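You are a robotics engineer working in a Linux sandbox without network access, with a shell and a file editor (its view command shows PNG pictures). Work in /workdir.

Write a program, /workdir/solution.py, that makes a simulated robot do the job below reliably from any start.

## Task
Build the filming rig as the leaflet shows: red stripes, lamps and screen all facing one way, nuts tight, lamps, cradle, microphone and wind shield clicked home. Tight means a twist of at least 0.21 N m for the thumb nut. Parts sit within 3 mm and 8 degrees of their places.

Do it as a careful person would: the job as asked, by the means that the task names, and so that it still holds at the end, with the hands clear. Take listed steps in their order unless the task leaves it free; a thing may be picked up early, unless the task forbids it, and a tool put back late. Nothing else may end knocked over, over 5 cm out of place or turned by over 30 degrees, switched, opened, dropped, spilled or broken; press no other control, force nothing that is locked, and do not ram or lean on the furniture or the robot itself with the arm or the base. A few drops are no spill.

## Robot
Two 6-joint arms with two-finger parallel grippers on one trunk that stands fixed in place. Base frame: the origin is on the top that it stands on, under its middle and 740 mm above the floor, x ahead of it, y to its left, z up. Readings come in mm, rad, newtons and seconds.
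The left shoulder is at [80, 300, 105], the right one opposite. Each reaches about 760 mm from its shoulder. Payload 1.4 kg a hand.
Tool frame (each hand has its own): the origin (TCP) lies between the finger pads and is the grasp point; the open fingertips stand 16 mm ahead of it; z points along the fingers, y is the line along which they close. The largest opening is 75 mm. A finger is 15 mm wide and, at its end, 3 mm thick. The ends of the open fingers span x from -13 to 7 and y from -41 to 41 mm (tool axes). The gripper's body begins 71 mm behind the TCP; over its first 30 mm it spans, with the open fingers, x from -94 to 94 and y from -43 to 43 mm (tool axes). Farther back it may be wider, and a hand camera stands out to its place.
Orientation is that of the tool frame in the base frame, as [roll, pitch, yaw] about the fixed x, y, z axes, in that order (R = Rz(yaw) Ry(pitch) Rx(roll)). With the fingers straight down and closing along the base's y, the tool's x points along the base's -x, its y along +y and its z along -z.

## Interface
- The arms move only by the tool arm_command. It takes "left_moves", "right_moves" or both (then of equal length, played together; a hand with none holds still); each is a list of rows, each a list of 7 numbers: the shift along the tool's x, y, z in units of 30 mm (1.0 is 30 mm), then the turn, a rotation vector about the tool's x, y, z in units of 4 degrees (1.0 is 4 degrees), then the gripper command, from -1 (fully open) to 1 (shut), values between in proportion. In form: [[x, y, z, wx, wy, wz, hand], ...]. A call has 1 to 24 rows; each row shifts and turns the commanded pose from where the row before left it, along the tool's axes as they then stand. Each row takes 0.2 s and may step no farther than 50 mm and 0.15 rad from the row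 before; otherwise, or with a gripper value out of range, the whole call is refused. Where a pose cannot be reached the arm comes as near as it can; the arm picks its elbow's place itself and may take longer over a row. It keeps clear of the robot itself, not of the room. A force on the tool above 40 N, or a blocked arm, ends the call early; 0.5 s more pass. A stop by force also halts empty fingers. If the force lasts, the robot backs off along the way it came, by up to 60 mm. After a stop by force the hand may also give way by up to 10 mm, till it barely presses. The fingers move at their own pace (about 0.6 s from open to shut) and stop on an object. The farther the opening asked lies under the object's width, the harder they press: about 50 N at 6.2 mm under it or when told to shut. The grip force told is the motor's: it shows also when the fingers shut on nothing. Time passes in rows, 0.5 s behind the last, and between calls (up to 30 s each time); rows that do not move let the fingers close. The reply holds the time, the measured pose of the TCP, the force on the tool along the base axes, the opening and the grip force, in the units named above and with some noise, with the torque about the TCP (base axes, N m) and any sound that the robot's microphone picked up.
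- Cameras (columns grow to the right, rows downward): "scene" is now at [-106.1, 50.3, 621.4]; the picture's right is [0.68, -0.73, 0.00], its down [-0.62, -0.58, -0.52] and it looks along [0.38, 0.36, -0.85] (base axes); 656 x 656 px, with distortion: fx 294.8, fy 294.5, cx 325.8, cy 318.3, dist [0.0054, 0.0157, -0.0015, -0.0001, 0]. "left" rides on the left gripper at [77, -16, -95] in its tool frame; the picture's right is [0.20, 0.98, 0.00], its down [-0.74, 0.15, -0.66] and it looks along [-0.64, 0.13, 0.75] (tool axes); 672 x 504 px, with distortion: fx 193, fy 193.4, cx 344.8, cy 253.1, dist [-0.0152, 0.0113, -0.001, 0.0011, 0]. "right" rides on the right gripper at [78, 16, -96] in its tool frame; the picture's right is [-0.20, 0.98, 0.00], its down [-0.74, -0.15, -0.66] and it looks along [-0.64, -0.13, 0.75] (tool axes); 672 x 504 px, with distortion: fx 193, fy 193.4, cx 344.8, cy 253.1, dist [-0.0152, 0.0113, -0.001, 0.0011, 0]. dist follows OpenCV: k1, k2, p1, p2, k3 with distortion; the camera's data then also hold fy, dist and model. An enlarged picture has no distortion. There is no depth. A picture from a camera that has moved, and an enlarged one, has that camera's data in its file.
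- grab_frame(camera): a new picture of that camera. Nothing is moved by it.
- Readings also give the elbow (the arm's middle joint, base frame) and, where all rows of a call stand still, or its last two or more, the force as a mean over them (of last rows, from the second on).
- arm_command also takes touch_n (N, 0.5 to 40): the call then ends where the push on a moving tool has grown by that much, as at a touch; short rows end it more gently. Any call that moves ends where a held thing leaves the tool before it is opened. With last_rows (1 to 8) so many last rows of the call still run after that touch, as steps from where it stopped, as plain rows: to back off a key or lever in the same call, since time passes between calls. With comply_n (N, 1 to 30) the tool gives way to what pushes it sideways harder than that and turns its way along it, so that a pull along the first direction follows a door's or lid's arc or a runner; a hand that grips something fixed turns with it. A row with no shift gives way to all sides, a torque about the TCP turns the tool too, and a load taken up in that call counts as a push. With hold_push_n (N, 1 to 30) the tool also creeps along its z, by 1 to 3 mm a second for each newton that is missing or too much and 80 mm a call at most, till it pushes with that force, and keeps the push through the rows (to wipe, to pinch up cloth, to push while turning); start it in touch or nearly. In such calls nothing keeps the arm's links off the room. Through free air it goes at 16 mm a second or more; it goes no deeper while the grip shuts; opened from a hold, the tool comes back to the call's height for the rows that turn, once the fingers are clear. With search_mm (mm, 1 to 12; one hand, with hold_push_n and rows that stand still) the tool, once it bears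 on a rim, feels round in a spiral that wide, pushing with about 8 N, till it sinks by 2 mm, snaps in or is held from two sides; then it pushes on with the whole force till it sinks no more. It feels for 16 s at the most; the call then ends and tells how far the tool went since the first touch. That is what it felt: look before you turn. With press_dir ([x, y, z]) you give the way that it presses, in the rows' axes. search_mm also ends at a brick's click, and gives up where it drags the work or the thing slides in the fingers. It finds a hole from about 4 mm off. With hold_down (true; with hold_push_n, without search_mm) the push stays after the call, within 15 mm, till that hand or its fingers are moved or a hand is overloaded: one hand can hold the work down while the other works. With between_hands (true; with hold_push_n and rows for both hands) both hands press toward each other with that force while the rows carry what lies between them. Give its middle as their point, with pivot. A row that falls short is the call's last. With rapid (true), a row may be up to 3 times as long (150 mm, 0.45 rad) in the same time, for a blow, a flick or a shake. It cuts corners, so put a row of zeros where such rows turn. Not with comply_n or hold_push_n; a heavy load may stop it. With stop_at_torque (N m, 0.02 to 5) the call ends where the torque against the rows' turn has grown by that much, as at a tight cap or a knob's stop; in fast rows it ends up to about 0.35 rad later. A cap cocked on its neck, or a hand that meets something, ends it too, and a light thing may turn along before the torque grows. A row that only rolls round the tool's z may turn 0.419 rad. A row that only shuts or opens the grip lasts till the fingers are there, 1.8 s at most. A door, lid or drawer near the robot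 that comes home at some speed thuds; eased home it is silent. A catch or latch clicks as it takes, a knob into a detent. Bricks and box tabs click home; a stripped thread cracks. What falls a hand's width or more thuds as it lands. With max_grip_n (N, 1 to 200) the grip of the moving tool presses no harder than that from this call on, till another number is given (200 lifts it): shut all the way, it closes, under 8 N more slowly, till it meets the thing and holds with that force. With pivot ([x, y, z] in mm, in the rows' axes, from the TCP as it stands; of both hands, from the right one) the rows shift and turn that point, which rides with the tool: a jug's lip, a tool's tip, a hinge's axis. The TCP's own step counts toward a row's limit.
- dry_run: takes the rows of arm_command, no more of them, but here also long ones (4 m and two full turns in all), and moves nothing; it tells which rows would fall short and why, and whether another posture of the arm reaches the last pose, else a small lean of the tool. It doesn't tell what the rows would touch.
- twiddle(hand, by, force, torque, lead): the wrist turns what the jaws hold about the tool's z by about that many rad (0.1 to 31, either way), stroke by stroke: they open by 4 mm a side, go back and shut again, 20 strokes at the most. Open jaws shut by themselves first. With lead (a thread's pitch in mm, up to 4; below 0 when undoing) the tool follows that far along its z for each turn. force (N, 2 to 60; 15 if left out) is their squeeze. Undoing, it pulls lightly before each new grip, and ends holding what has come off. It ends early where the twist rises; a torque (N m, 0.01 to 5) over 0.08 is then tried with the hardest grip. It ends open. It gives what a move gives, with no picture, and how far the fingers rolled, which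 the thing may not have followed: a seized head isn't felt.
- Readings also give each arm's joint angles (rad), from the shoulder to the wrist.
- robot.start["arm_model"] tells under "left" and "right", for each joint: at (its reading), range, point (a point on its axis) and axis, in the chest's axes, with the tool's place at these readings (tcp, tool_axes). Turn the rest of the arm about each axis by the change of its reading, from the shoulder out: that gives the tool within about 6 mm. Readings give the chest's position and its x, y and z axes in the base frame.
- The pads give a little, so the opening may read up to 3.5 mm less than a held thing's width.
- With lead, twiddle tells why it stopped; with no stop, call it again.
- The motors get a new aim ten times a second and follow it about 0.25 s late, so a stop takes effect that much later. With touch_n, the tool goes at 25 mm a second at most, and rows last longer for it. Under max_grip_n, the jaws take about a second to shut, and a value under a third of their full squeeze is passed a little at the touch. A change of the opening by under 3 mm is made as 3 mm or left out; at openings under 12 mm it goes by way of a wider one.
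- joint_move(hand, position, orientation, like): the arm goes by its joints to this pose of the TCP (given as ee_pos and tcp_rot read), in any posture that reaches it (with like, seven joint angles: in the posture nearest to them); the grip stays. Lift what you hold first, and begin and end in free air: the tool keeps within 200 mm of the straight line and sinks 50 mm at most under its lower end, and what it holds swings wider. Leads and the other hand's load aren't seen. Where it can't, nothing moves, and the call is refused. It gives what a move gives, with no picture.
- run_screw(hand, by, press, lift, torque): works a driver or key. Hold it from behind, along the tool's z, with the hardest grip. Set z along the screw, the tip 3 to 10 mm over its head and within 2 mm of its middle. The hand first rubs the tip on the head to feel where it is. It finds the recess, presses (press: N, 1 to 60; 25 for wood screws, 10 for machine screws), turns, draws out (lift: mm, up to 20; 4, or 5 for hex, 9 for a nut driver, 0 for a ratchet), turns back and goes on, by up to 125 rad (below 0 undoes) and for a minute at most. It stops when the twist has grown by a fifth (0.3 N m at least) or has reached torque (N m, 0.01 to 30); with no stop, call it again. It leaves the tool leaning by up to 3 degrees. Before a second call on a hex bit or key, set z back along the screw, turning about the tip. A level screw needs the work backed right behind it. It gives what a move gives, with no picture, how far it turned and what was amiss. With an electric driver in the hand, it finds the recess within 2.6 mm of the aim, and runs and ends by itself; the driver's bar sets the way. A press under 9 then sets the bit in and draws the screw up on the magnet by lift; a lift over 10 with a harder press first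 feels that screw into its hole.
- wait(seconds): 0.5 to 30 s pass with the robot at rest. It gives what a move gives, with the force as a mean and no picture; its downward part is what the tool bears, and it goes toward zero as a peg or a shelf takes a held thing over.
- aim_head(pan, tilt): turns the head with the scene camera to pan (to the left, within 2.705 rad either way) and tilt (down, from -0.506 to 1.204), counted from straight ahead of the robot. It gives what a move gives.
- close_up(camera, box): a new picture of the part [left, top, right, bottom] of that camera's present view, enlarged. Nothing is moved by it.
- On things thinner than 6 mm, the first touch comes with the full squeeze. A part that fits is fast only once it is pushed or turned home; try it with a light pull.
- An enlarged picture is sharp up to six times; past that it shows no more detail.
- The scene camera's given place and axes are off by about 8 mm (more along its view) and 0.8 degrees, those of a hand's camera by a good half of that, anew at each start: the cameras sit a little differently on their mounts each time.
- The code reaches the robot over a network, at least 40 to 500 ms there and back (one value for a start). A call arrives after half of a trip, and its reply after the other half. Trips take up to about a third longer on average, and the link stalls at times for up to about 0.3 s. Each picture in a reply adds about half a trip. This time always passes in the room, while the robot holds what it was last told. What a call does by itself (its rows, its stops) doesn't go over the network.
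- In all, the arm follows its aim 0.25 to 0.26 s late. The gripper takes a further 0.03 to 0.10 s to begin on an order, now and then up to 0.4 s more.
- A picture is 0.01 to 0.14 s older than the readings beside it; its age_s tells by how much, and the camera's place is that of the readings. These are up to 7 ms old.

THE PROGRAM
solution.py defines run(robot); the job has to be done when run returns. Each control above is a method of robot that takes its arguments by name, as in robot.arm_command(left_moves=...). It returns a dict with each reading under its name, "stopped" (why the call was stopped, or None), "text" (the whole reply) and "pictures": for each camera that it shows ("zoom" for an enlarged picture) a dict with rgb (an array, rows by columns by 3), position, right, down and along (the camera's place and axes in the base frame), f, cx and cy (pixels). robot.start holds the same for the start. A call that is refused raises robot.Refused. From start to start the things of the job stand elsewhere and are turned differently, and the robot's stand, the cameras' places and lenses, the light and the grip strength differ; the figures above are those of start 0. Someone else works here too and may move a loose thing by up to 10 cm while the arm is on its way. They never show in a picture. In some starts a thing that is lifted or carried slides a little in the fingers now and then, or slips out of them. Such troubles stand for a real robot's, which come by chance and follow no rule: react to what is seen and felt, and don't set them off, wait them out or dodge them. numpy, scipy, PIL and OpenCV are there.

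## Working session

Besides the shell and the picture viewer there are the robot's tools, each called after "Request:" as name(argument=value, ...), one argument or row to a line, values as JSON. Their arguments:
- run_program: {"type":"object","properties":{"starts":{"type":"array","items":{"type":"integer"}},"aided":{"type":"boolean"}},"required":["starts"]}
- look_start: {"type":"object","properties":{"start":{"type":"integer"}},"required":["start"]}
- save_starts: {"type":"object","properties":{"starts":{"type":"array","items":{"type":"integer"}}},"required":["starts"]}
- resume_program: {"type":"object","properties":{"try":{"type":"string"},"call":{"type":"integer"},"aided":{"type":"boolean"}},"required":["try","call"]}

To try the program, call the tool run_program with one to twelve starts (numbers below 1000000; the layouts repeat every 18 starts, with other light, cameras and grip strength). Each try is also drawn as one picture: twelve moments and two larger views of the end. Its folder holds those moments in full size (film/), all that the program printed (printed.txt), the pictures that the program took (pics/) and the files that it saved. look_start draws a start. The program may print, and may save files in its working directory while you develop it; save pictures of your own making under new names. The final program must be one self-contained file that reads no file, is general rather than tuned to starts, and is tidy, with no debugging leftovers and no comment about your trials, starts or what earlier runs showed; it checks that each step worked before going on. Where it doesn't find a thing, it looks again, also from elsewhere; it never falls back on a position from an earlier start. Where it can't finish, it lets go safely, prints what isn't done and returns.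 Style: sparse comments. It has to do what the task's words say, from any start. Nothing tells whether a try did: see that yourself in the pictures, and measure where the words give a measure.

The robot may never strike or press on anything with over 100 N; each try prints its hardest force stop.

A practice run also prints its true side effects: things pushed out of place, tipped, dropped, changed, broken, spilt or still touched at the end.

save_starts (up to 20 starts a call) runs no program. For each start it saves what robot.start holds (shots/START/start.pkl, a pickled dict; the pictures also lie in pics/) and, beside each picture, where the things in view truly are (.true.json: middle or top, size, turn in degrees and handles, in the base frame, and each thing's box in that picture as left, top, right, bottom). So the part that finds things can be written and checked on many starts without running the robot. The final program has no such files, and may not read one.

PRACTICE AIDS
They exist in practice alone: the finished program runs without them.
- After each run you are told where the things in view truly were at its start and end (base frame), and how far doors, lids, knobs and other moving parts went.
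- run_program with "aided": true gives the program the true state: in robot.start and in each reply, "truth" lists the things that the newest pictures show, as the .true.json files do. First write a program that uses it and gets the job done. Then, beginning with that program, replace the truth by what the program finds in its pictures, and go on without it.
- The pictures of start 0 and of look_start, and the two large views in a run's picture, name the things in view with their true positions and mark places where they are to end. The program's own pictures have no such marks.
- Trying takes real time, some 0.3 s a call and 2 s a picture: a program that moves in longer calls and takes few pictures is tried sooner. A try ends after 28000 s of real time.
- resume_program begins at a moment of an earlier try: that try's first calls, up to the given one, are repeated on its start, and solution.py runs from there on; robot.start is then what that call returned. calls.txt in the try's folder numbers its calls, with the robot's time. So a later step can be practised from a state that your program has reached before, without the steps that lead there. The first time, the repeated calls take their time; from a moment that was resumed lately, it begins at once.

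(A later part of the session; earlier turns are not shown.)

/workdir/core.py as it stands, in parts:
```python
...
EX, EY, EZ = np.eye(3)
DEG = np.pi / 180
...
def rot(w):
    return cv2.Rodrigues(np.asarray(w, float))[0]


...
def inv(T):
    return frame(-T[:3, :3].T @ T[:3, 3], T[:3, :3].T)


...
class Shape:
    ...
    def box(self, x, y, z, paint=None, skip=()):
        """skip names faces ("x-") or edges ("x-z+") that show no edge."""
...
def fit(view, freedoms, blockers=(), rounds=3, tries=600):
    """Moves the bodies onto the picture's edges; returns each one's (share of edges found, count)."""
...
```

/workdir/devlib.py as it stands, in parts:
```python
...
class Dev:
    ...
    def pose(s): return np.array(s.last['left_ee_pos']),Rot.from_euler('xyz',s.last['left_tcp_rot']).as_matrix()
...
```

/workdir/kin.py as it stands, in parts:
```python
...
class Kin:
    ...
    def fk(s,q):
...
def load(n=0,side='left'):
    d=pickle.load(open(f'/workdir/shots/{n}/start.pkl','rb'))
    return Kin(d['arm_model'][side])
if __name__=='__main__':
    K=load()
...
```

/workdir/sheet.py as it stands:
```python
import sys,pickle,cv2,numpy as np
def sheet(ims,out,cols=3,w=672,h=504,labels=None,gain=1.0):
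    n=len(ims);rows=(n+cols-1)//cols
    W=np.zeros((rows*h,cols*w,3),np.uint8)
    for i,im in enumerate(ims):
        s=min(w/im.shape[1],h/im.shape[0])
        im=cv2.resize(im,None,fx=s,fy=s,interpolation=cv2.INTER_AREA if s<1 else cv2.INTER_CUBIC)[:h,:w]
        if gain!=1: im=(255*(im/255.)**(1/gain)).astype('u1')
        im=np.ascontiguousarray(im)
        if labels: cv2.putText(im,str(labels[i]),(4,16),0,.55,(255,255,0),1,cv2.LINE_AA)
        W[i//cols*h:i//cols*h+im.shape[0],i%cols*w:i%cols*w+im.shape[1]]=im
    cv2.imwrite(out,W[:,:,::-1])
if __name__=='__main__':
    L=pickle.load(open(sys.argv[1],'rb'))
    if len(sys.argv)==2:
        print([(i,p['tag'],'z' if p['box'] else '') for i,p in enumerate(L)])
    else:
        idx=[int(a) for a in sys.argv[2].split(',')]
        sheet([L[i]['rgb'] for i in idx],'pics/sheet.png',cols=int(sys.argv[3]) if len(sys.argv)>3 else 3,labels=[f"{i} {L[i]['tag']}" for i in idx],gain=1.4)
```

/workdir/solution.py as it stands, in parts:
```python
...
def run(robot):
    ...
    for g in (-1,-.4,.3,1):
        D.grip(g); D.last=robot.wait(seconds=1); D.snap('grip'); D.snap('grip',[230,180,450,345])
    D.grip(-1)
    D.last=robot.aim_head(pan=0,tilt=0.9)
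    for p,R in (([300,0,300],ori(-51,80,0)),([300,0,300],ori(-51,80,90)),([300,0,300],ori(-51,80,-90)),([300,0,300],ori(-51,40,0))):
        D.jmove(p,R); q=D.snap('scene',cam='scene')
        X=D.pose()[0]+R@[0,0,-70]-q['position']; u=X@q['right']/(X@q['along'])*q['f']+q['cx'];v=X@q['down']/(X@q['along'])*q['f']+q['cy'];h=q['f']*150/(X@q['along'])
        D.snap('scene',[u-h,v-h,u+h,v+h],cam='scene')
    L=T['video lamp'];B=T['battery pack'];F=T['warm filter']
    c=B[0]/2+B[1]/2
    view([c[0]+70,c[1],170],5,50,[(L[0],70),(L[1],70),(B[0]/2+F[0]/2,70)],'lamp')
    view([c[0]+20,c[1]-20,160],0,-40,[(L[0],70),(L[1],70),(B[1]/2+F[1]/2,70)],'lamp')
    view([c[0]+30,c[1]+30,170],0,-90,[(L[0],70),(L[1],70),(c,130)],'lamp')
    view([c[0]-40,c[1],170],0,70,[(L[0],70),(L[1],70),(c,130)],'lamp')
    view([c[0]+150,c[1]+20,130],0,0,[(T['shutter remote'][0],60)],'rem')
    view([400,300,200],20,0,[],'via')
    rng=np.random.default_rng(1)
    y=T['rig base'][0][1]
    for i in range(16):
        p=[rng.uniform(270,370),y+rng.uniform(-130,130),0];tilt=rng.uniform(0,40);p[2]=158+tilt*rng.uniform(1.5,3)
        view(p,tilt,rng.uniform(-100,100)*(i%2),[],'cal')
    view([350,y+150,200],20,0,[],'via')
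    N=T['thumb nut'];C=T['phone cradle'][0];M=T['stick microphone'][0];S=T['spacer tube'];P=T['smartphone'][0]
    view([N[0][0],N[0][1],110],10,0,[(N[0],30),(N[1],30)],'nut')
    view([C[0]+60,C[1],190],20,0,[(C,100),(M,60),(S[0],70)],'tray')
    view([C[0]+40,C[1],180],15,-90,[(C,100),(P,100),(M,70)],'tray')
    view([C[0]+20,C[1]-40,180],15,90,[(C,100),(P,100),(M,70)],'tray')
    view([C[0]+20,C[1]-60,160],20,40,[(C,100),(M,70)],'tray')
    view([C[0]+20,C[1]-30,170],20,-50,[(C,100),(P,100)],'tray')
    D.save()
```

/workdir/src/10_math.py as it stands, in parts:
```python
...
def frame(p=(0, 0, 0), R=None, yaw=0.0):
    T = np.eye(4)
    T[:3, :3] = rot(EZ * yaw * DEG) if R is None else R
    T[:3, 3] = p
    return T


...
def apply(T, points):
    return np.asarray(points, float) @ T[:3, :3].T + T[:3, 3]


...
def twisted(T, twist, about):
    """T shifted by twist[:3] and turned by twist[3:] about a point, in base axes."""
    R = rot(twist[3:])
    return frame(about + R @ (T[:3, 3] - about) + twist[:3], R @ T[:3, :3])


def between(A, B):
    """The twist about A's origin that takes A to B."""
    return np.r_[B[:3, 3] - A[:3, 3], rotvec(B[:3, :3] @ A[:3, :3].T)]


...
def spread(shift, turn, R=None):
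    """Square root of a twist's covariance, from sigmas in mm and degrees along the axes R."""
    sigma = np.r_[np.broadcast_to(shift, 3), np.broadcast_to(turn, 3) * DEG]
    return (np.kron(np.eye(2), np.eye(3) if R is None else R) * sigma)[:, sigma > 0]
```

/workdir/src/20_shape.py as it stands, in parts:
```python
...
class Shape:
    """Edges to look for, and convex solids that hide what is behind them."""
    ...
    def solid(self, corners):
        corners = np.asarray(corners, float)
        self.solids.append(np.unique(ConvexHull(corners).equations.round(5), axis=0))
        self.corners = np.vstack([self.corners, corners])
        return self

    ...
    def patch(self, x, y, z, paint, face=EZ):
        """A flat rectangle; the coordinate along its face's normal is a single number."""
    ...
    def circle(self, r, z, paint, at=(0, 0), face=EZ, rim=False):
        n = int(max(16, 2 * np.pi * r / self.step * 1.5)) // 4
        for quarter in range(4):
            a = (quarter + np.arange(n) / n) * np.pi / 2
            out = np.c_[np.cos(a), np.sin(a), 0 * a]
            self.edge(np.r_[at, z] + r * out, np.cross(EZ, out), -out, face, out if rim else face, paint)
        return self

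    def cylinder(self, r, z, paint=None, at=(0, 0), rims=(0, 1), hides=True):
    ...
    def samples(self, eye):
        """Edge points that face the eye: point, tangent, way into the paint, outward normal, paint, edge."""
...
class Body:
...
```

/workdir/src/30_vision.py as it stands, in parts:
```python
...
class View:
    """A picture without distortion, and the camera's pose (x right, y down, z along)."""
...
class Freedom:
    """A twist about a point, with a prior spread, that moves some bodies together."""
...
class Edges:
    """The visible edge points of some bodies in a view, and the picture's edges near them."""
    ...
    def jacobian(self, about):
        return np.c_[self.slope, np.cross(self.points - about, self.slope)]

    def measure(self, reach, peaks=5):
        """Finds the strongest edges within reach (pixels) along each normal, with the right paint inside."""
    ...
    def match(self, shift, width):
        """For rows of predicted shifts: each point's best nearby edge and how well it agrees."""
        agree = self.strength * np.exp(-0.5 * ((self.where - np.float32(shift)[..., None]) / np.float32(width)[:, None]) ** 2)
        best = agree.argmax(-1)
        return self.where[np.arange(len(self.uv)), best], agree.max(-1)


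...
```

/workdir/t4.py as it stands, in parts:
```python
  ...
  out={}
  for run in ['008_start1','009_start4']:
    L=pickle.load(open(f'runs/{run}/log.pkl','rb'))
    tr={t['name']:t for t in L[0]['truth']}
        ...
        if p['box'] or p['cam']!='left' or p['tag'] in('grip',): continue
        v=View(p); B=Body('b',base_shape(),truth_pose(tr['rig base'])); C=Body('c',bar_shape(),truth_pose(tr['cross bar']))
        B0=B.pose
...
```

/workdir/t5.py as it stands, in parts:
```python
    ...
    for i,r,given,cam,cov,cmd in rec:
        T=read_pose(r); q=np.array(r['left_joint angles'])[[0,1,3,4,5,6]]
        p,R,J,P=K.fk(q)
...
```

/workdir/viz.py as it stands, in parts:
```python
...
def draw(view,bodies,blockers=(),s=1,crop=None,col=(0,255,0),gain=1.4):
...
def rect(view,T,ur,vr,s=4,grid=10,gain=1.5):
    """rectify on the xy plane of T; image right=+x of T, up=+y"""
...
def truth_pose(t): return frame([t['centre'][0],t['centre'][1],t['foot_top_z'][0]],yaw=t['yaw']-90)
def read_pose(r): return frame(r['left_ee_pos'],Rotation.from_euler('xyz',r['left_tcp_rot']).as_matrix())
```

View /workdir/pics/sheet.png

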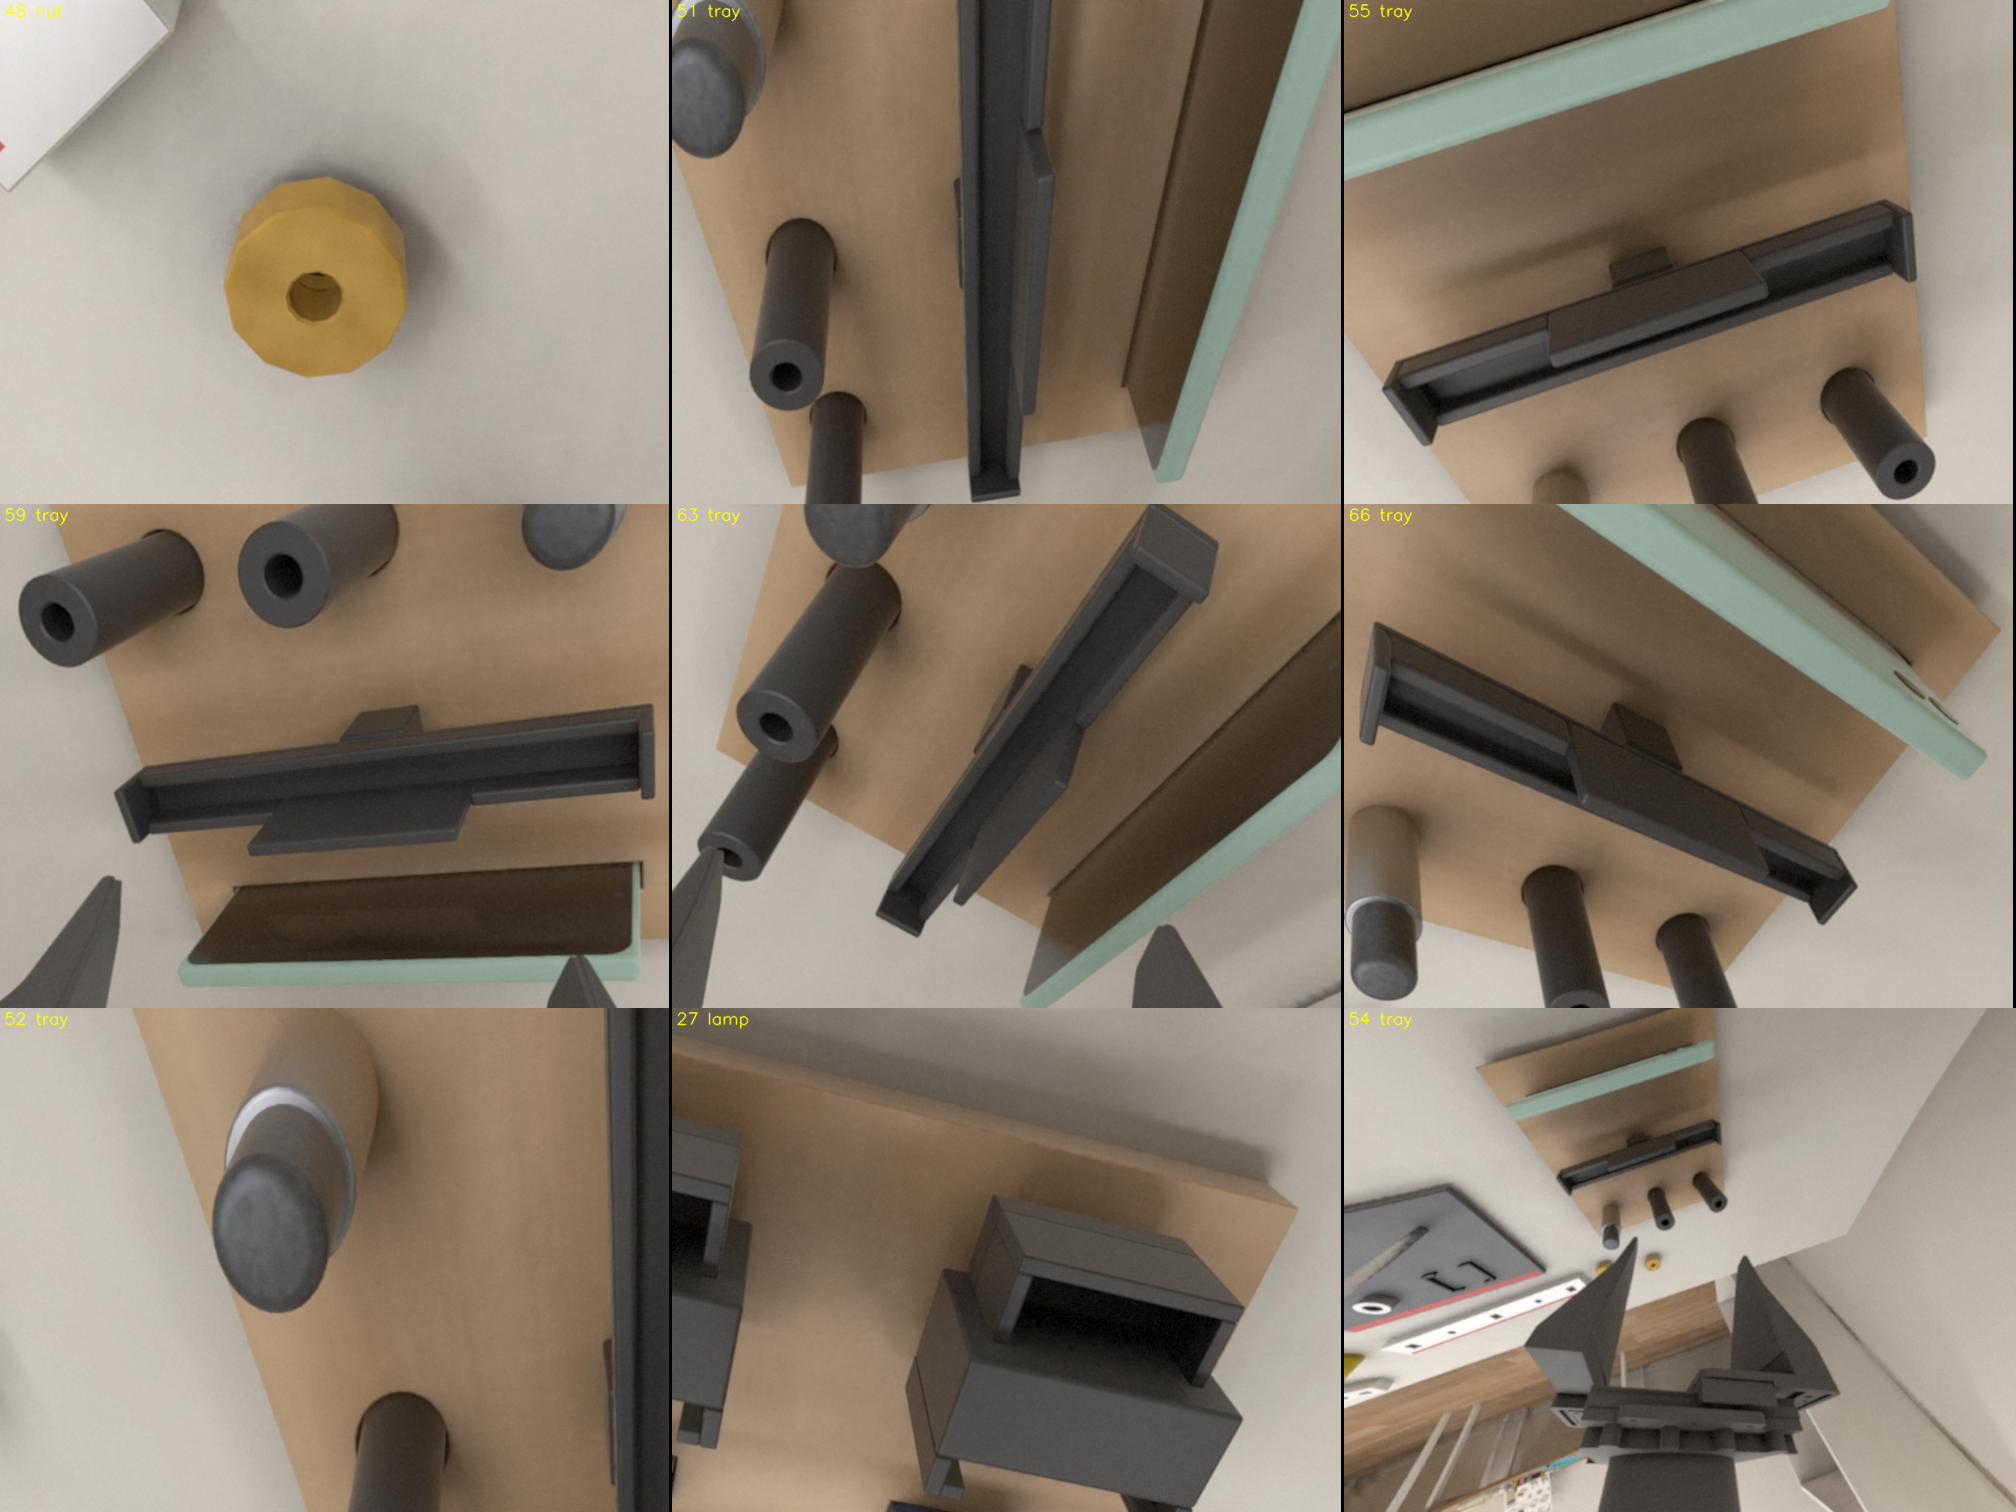

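```bash
cd /workdir; cat > geo.py <<'E'
from viz import *
from kin import load
from scipy.spatial import cKDTree
from scipy.optimize import least_squares
import json,os
P0=dict(
 base=dict(hx=70,hy=130,top=10,s0=60,s1=68,sy=126,sz=0.1,ro=12,ri=6.5,zs=22,sx=30,syy=-50,px=-40,py=75,pr=4,bx=30,by=45,bix=16.5,biy=26.5,bw=3,bz=15,bl=14.5),
 bar=dict(hx=18,hy=160,s0=13,s1=17.5,sy=155,sq=6.5,sqy=135,r=4.7,ry=75),
 trayL=dict(hx=80,hy=90,top=20), trayR=dict(hx=82,hy=86,top=20),
 tube=dict(r=11,ri=4.6), mic=dict(r=11,rh=9,zs=57,top=80),
 phone=dict(hx=4.5,hy=73.5,top=71), battery=dict(hx=6,hy=18,top=54,b0=44,b1=48), filter=dict(hx=2,hy=23,top=62),
 lamp=dict(x0=-10,x1=10,hy=27,z0=20,top=72,px=-26,py=21.5,pz=62,pw=3,fx=18,fw=3,fz=70,lip=21,lx=15),
 cradle=dict(n=10,nz=36,hx=8,hy=78,ix=5,iy=75,z0=36,zw=52,zb=52,ze=58,zp=74,yp=30),
 nut=dict(r=14.7,z0=4,top=15,ri=4.1), remote=dict(hx=15,hy=25,top=18,by=11,br=5.5))
def mk(n,p):
    p=type('p',(),p); s=Shape(1.513)
    if n=='base':
        s.box((-p.hx,p.hx),(-p.hy,p.hy),(0,p.top),'any'); s.patch((p.s0,p.s1),(-p.sy,p.sy),p.top+p.sz,'red')
        s.cylinder(12,(10,21.5),None,(30,-50)).circle(p.ro,p.zs,'any',(p.sx,p.syy)).circle(p.ri,p.zs,'any',(p.sx,p.syy))
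        for k in (-1,1):
            s.cylinder(p.pr,(10,120),'any',(p.px,k*p.py),rims=())
            s.box((p.bx-p.bix-p.bw,p.bx+p.bix+p.bw),sorted((p.by+k*p.biy,p.by+k*(p.biy+p.bw))),(10,p.bz),'any',skip=('z-',))
            for j in (-1,1): s.box(sorted((p.bx+j*p.bix,p.bx+j*(p.bix+p.bw))),sorted((p.by+k*p.bl,p.by+k*p.biy)),(10,p.bz),'any',skip=('z-',))
    if n=='bar':
        s.box((-p.hx,p.hx),(-p.hy,p.hy),(0,14),'any').patch((p.s0,p.s1),(-p.sy,p.sy),14,'red')
        for y in (-p.sqy,0,p.sqy): s.patch((-p.sq,p.sq),(y-p.sq,y+p.sq),14,'any')
        for y in (-p.ry,p.ry): s.circle(p.r,14,'any',(0,y))
    if n.startswith('tray'): s.box((-p.hx,p.hx),(-p.hy,p.hy),(0,p.top),'wood')
    if n=='tube': s.cylinder(p.r,(0,80),'dark').circle(p.ri,80,'dark')
    if n=='mic': s.cylinder(p.r,(12,p.zs),'any').cylinder(p.rh,(p.zs,p.top),'any',rims=(1,))
    if n=='phone': s.box((-p.hx,p.hx),(-p.hy,p.hy),(0,p.top),'any')
    if n=='filter': s.box((-p.hx,p.hx),(-p.hy,p.hy),(0,p.top),'orange')
    if n=='battery':
        s.box((-p.hx,p.hx),(-p.hy,p.hy),(0,p.top),'blue')
        for k in (-1,1):
            s.patch(k*p.hx,(-p.hy,p.hy),(p.b0,p.b1),'any',k*EX).patch((-p.hx,p.hx),k*p.hy,(p.b0,p.b1),'any',k*EY)
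    if n=='lamp':
        s.box((p.x0,p.x1),(-p.hy,p.hy),(p.z0,p.top),'dark').box((p.px,p.x0),(-p.py,p.py),(p.z0,p.pz),'dark').patch((p.px+p.pw,p.x0),(-p.py+p.pw,p.py-p.pw),p.pz,'dark')
        for k in (-1,1):
            s.box((p.x1,p.fx),sorted((k*p.hy,k*(p.hy-p.fw))),(p.z0,p.fz),'dark').box((p.lx,p.fx),sorted((k*p.lip,k*(p.hy-p.fw))),(p.z0,p.fz),'dark')
    if n=='cradle':
        s.box((-p.n,p.n),(-p.n,p.n),(12,p.nz),'dark')
        s.box((p.ix,p.hx),(-p.iy,p.iy),(p.z0,p.zw),'dark').box((-p.hx,-p.ix),(-p.iy,p.iy),(p.z0,p.zb),'dark').box((-p.hx,-p.ix),(-p.yp,p.yp),(p.zb,p.zp),'dark')
        s.box((-p.ix,p.ix),(-p.iy,p.iy),(p.z0,p.z0+4))
        for k in (-1,1): s.box((-p.hx,p.hx),sorted((k*p.iy,k*p.hy)),(p.z0,p.ze),'dark')
    if n=='nut': s.cylinder(p.r,(p.z0,p.top),'orange').circle(p.ri,p.top,'any')
    if n=='remote': s.box((-p.hx,p.hx),(-p.hy,p.hy),(0,p.top),'any').circle(p.br,p.top,'grey',(0,p.by)).circle(p.br,p.top,'grey',(0,-p.by))
    return s
NAME={'rig base':'base','cross bar':'bar','spacer tube':'tube','battery pack':'battery','warm filter':'filter','smartphone':'phone','shutter remote':'remote','thumb nut':'nut','video lamp':'lamp','phone cradle':'cradle','stick microphone':'mic','wind shield':'shield'}
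def world(truth,P):
    W=[]
    for t in truth:
        n=NAME.get(t['name'])
        if n in P:
            T=truth_pose(t)
            if n=='lamp': T=T@frame([4,0,0])
            W.append(Body(n,mk(n,P[n]),T))
    c=[b for b in W if b.name=='cradle'][0]; T=c.pose@frame([5,0,-8]); W.append(Body('trayL',mk('trayL',P['trayL']),T))
    a,b=[b for b in W if b.name=='battery']; W.append(Body('trayR',mk('trayR',P['trayR']),frame((a.pose[:3,3]+b.pose[:3,3])/2,a.pose[:3,:3])@frame([-5,0,-4])))
    return W
X0={'008_start1':[-0.34,1.26,0.91,1.87,-2.6,-4.62,3.83,-5.66,-2.47,-0.28,-0.1,-0.13,0,-0.01,-0.11,1.31,-0.31,-0.01,12.28,3.22,-2.49,0.09,-1.76,0.07],
 '009_start4':[0.07,1.25,-0.85,-1.89,-0.01,-0.42,-0.54,-7.08,-1.38,0.34,-0.14,-0.06,0,-0.01,-0.01,0.42,1.06,0.13,-9.79,-0.17,-1.2,0.2,-1.37,0.08]}
def guess(K,p,x):
    x=np.array(x);r=p['read'];T=read_pose(r);q=np.array(r['left_joint angles'])[[0,1,3,4,5,6]]
    F=frame(*K.fk(q)[:2]);dq=(x[:6]+x[12:18]*[0,5,5,.4,0,0])*DEG
    C=frame(*K.fk(q+dq)[:2])@inv(F)@View(p).pose@frame(x[6:9],rot(x[9:12]*DEG))
    return twisted(C,np.r_[x[18:21],x[21:24]*DEG],np.array([60,300,0]))
def camfit(v,W,about,sp,rounds=4,tries=1500):
    keep=[b.pose for b in W]; f=Freedom(W,about,sp); r=fit(v,[f],rounds=rounds,tries=tries)
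    v.pose=keep[0]@inv(W[0].pose)@v.pose
    for b,k in zip(W,keep): b.pose=k
    return r,f
if __name__=='__main__':
    run='009_start4';L=pickle.load(open(f'runs/{run}/log.pkl','rb'));K=load(4)
    W=world(L[0]['truth'],P0); ims=[]
    for i in [17,21,25,54,58,65]:
        v=View(L[i]);v.pose=guess(K,L[i],X0[run])
        camfit(v,[b for b in W if b.name in('base','bar','tube','battery','filter','phone','nut','mic')],v.pose[:3,3],spread(5,1.2))
        tr=[b for b in W if b.name==('trayR' if i<30 else 'trayL')][0]
        ims.append(rect(v,tr.pose@frame([0,0,20]),(-110,110),(-110,110),s=3))
    sheet(ims,'pics/sheet.png',w=660,h=660)
E
python3 geo.py
```

```text
(no output)
```

View /workdir/pics/sheet.png

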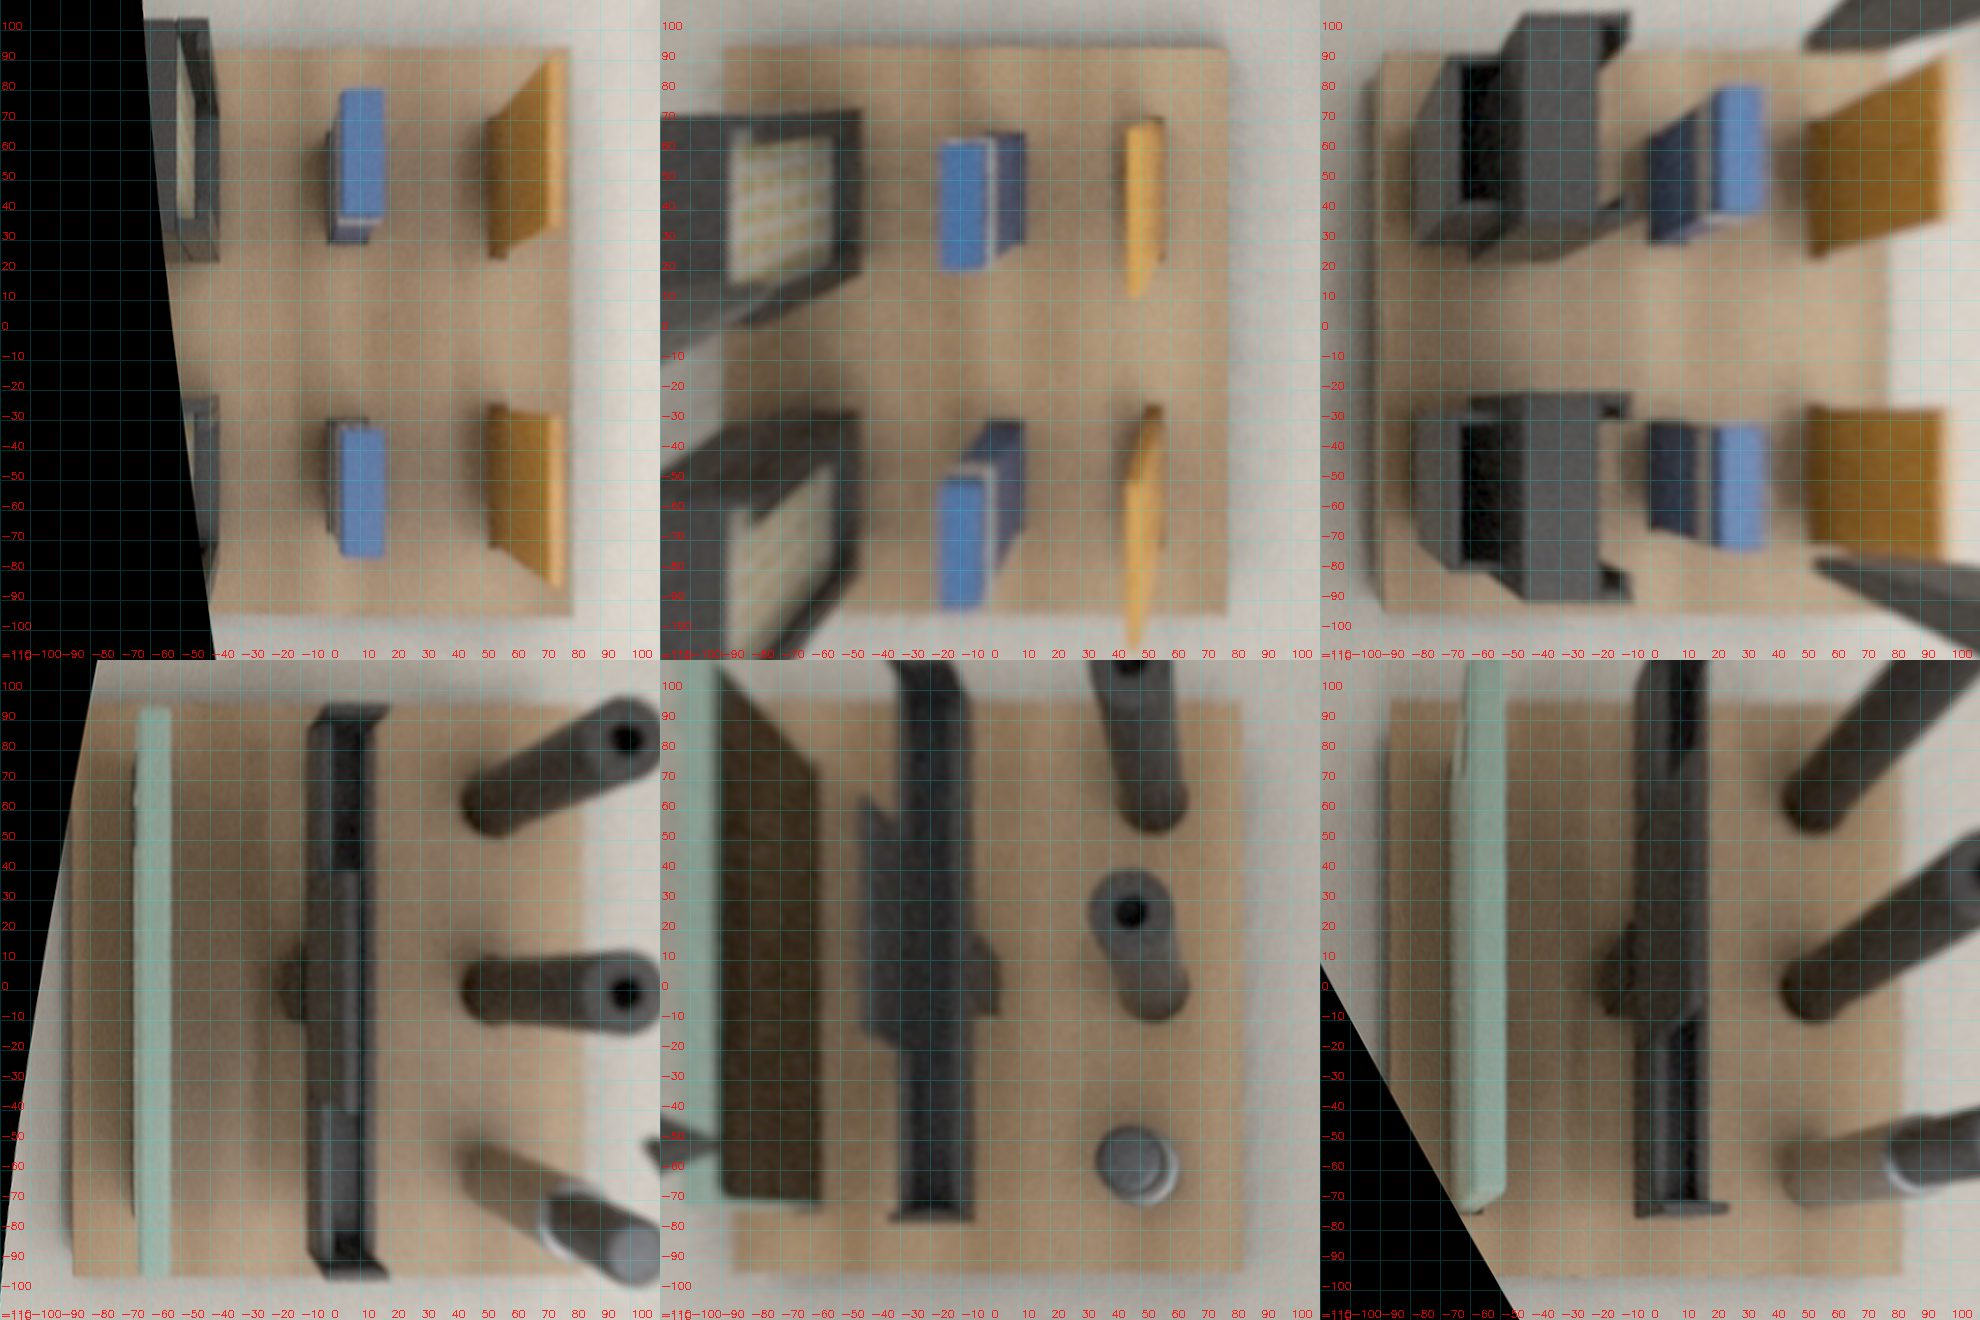

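```bash
cd /workdir; sed -i 's/trayL=dict(hx=80,hy=90,top=20), trayR=dict(hx=82,hy=86,top=20)/trayL=dict(hx=85,hy=95,top=20), trayR=dict(hx=85,hy=95,top=20)/; s/@frame(\[-5,0,-4\])/@frame([-10,0,-4])/' geo.py
cat > bundle.py <<'E'
from geo import *
import sys,copy
def setup(runs):
    S=[]
    for run in runs:
        L=pickle.load(open(f'runs/{run}/log.pkl','rb'));K=load(int(run.split('start')[1]))
        W=world(L[0]['truth'],P0); st=[]
        for i,p in enumerate(L):
            if p['cam']!='left' or p['tag']=='grip': continue
            v=View(p); v.given=v.pose; v.i=i
            if not p['box']:
                v.pose=guess(K,p,X0[run]); r,f=camfit(v,[b for b in W if b.name not in('lamp','cradle','remote')],v.pose[:3,3],spread(5,1.2))
                st.append([v]); corr=v.pose@inv(v.given)
            else: v.pose=corr@v.given; st[-1].append(v)
        S.append((run,W,st))
    return S
FING=Shape()
for k in (-1,1): FING.solid([(x,k*y,z) for x,y,z in [(-16,33,20),(12,33,20),(-16,45,20),(12,45,20),(-75,33,-70),(25,33,-70),(-75,66,-70),(25,66,-70)]])
FING.box((-90,5),(-55,55),(-200,-65))
MOUNT=frame([78,-16,-96],np.array([[.2035,.979,0],[-.739,.153,-.657],[-.643,.134,.754]]).T)
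def step(S,P,reach,sig=1.5,fixed=()):
    keys=[(n,k) for n in P for k in P[n]]; nk=len(keys)
    sh={n:mk(n,P[n]) for n in P}; sh2={(n,k):mk(n,{**P[n],k:P[n][k]+.01}) for n,k in keys}
    N=nk+sum(6*len(W)+6*len(st) for _,W,st in S); H=np.zeros((N,N));g=np.zeros(N);o=nk;upd=[]
    for i,(n,k) in enumerate(keys): w=1/sig**2 if (n,k) not in fixed else 1e6; H[i,i]+=w
    for run,W,st in S:
        ob=o;o+=6*len(W)
        for j,b in enumerate(W):
            b.shape=sh[b.name]
            if not hasattr(b,'p0'): b.p0=b.pose
            w=1/np.array([.4,.4,.02,.0002,.0002,.4*DEG])**2 if b.name!='base' else np.array([1e4]*3+[1e9]*3)
            s=slice(ob+6*j,ob+6*j+6);H[s,s]+=np.diag(w);g[s]+=w*between(b.pose,b.p0);upd.append((s,[b],b.pose[:3,3],1))
        for vs in st:
            s=slice(o,o+6);o+=6;H[s,s]+=np.diag(1/np.array([2,2,2,.01,.01,.01])**2);upd.append((s,vs,vs[0].pose[:3,3],-1))
            for v in vs:
                e=Edges(v,W,[Body('f',FING,v.pose@inv(MOUNT))],most=2500)
                if len(e.uv)<10: continue
                sc=v.f[0]/e.depth;e.measure(reach*sc*2+2)
                wh,ag=e.match(np.zeros(len(e.uv)),np.maximum(.8,reach*sc))
                w=ag/(.4**2+np.bincount(e.edge)[e.edge]*(.1**2+(.1*sc)**2))
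                J=np.zeros((len(wh),N));J[:,s]=e.jacobian(vs[0].pose[:3,3])
                for j,b in enumerate(W):
                    m=e.owner==j
                    if not m.any(): continue
                    J[m,ob+6*j:ob+6*j+6]=e.jacobian(b.pose[:3,3])[m]
                    loc=apply(inv(b.pose),e.points[m]);eye=apply(inv(b.pose),v.pose[:3,3])
                    for i,(n,k) in enumerate(keys):
                        if n==b.name:
                            q=sh2[n,k].samples(eye)[:,:3];d,ix=cKDTree(q).query(loc)
                            J[m,i]=(((q[ix]-loc)@b.pose[:3,:3].T)*e.slope[m]).sum(1)/.01*(d<.03)
                u=np.flatnonzero(np.abs(J).sum(0));Ju=J[:,u];H[np.ix_(u,u)]+=Ju.T@(Ju*w[:,None]);g[u]+=Ju.T@(w*wh)
    x=np.linalg.solve(H,g);sd=np.sqrt(np.diag(np.linalg.inv(H)))
    for i,(n,k) in enumerate(keys): P[n][k]+=x[i]
    for s,objs,c,sg in upd:
        c=c.copy()
        for b in objs: b.pose=twisted(b.pose,sg*x[s],c)
    return dict(zip(keys,sd))
if __name__=='__main__':
    S=setup(['008_start1','009_start4']);P=copy.deepcopy(P0)
    for reach in [1.5,1.5,1.2,1,.8,.6,.5,.4]: sd=step(S,P,reach,fixed=[('base','py')])
    for n in P: print(n,' '.join(f'{k}={v:.1f}'+('?' if sd[n,k]>.3 else '') for k,v in P[n].items()))
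    pickle.dump((P,[(run,[(b.name,b.pose) for b in W],[[(v.i,v.pose) for v in vs] for vs in st]) for run,W,st in S]),open('bundle.pkl','wb'))
    ims=[]
    for r,idx in ((0,[19,24,31]),(1,[27,55,59,63,66,52])):
        V={v.i:v for vs in S[r][2] for v in vs}
        ims+=[draw(V[i],S[r][1]) for i in idx]
    sheet(ims,'pics/sheet.png')
E
time python3 bundle.py
```

```text
base hx=69.8 hy=129.7 top=11.4 s0=58.7 s1=67.2 sy=125.2 sz=1.4 ro=11.9 ri=6.3 zs=25.7 sx=30.0 syy=-50.0 px=-40.2 py=75.0 pr=3.9 bx=29.5 by=44.8 bix=17.2 biy=27.3 bw=2.3 bz=17.2 bl=13.2
bar hx=17.6 hy=159.8 s0=12.9 s1=17.5 sy=155.2 sq=6.4 sqy=134.9 r=4.4 ry=75.0
trayL hx=85.1 hy=95.2 top=19.5
trayR hx=84.8 hy=94.8 top=19.8
tube r=10.8 ri=4.4
mic r=10.7 rh=8.9 zs=58.1 top=79.4
phone hx=4.1 hy=73.2 top=70.1
battery hx=5.8 hy=17.7 top=54.0 b0=42.9 b1=49.0
filter hx=1.6 hy=22.8 top=62.0
lamp x0=-9.9 x1=9.5 hy=26.8 z0=22.3 top=71.7 px=-26.0 py=21.3 pz=61.9 pw=2.8 fx=17.9 fw=3.1 fz=71.8 lip=20.5 lx=14.9
cradle n=9.8 nz=35.1 hx=8.7 hy=77.8 ix=5.3 iy=74.9 z0=36.7 zw=47.0 zb=52.1 ze=57.9 zp=74.1 yp=29.9
nut r=14.5 z0=5.8 top=14.8 ri=3.9
remote hx=14.4 hy=24.5 top=17.9 by=11.0 br=5.3
real	0m35.950s
user	1m8.627s
sys	0m0.694s
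```

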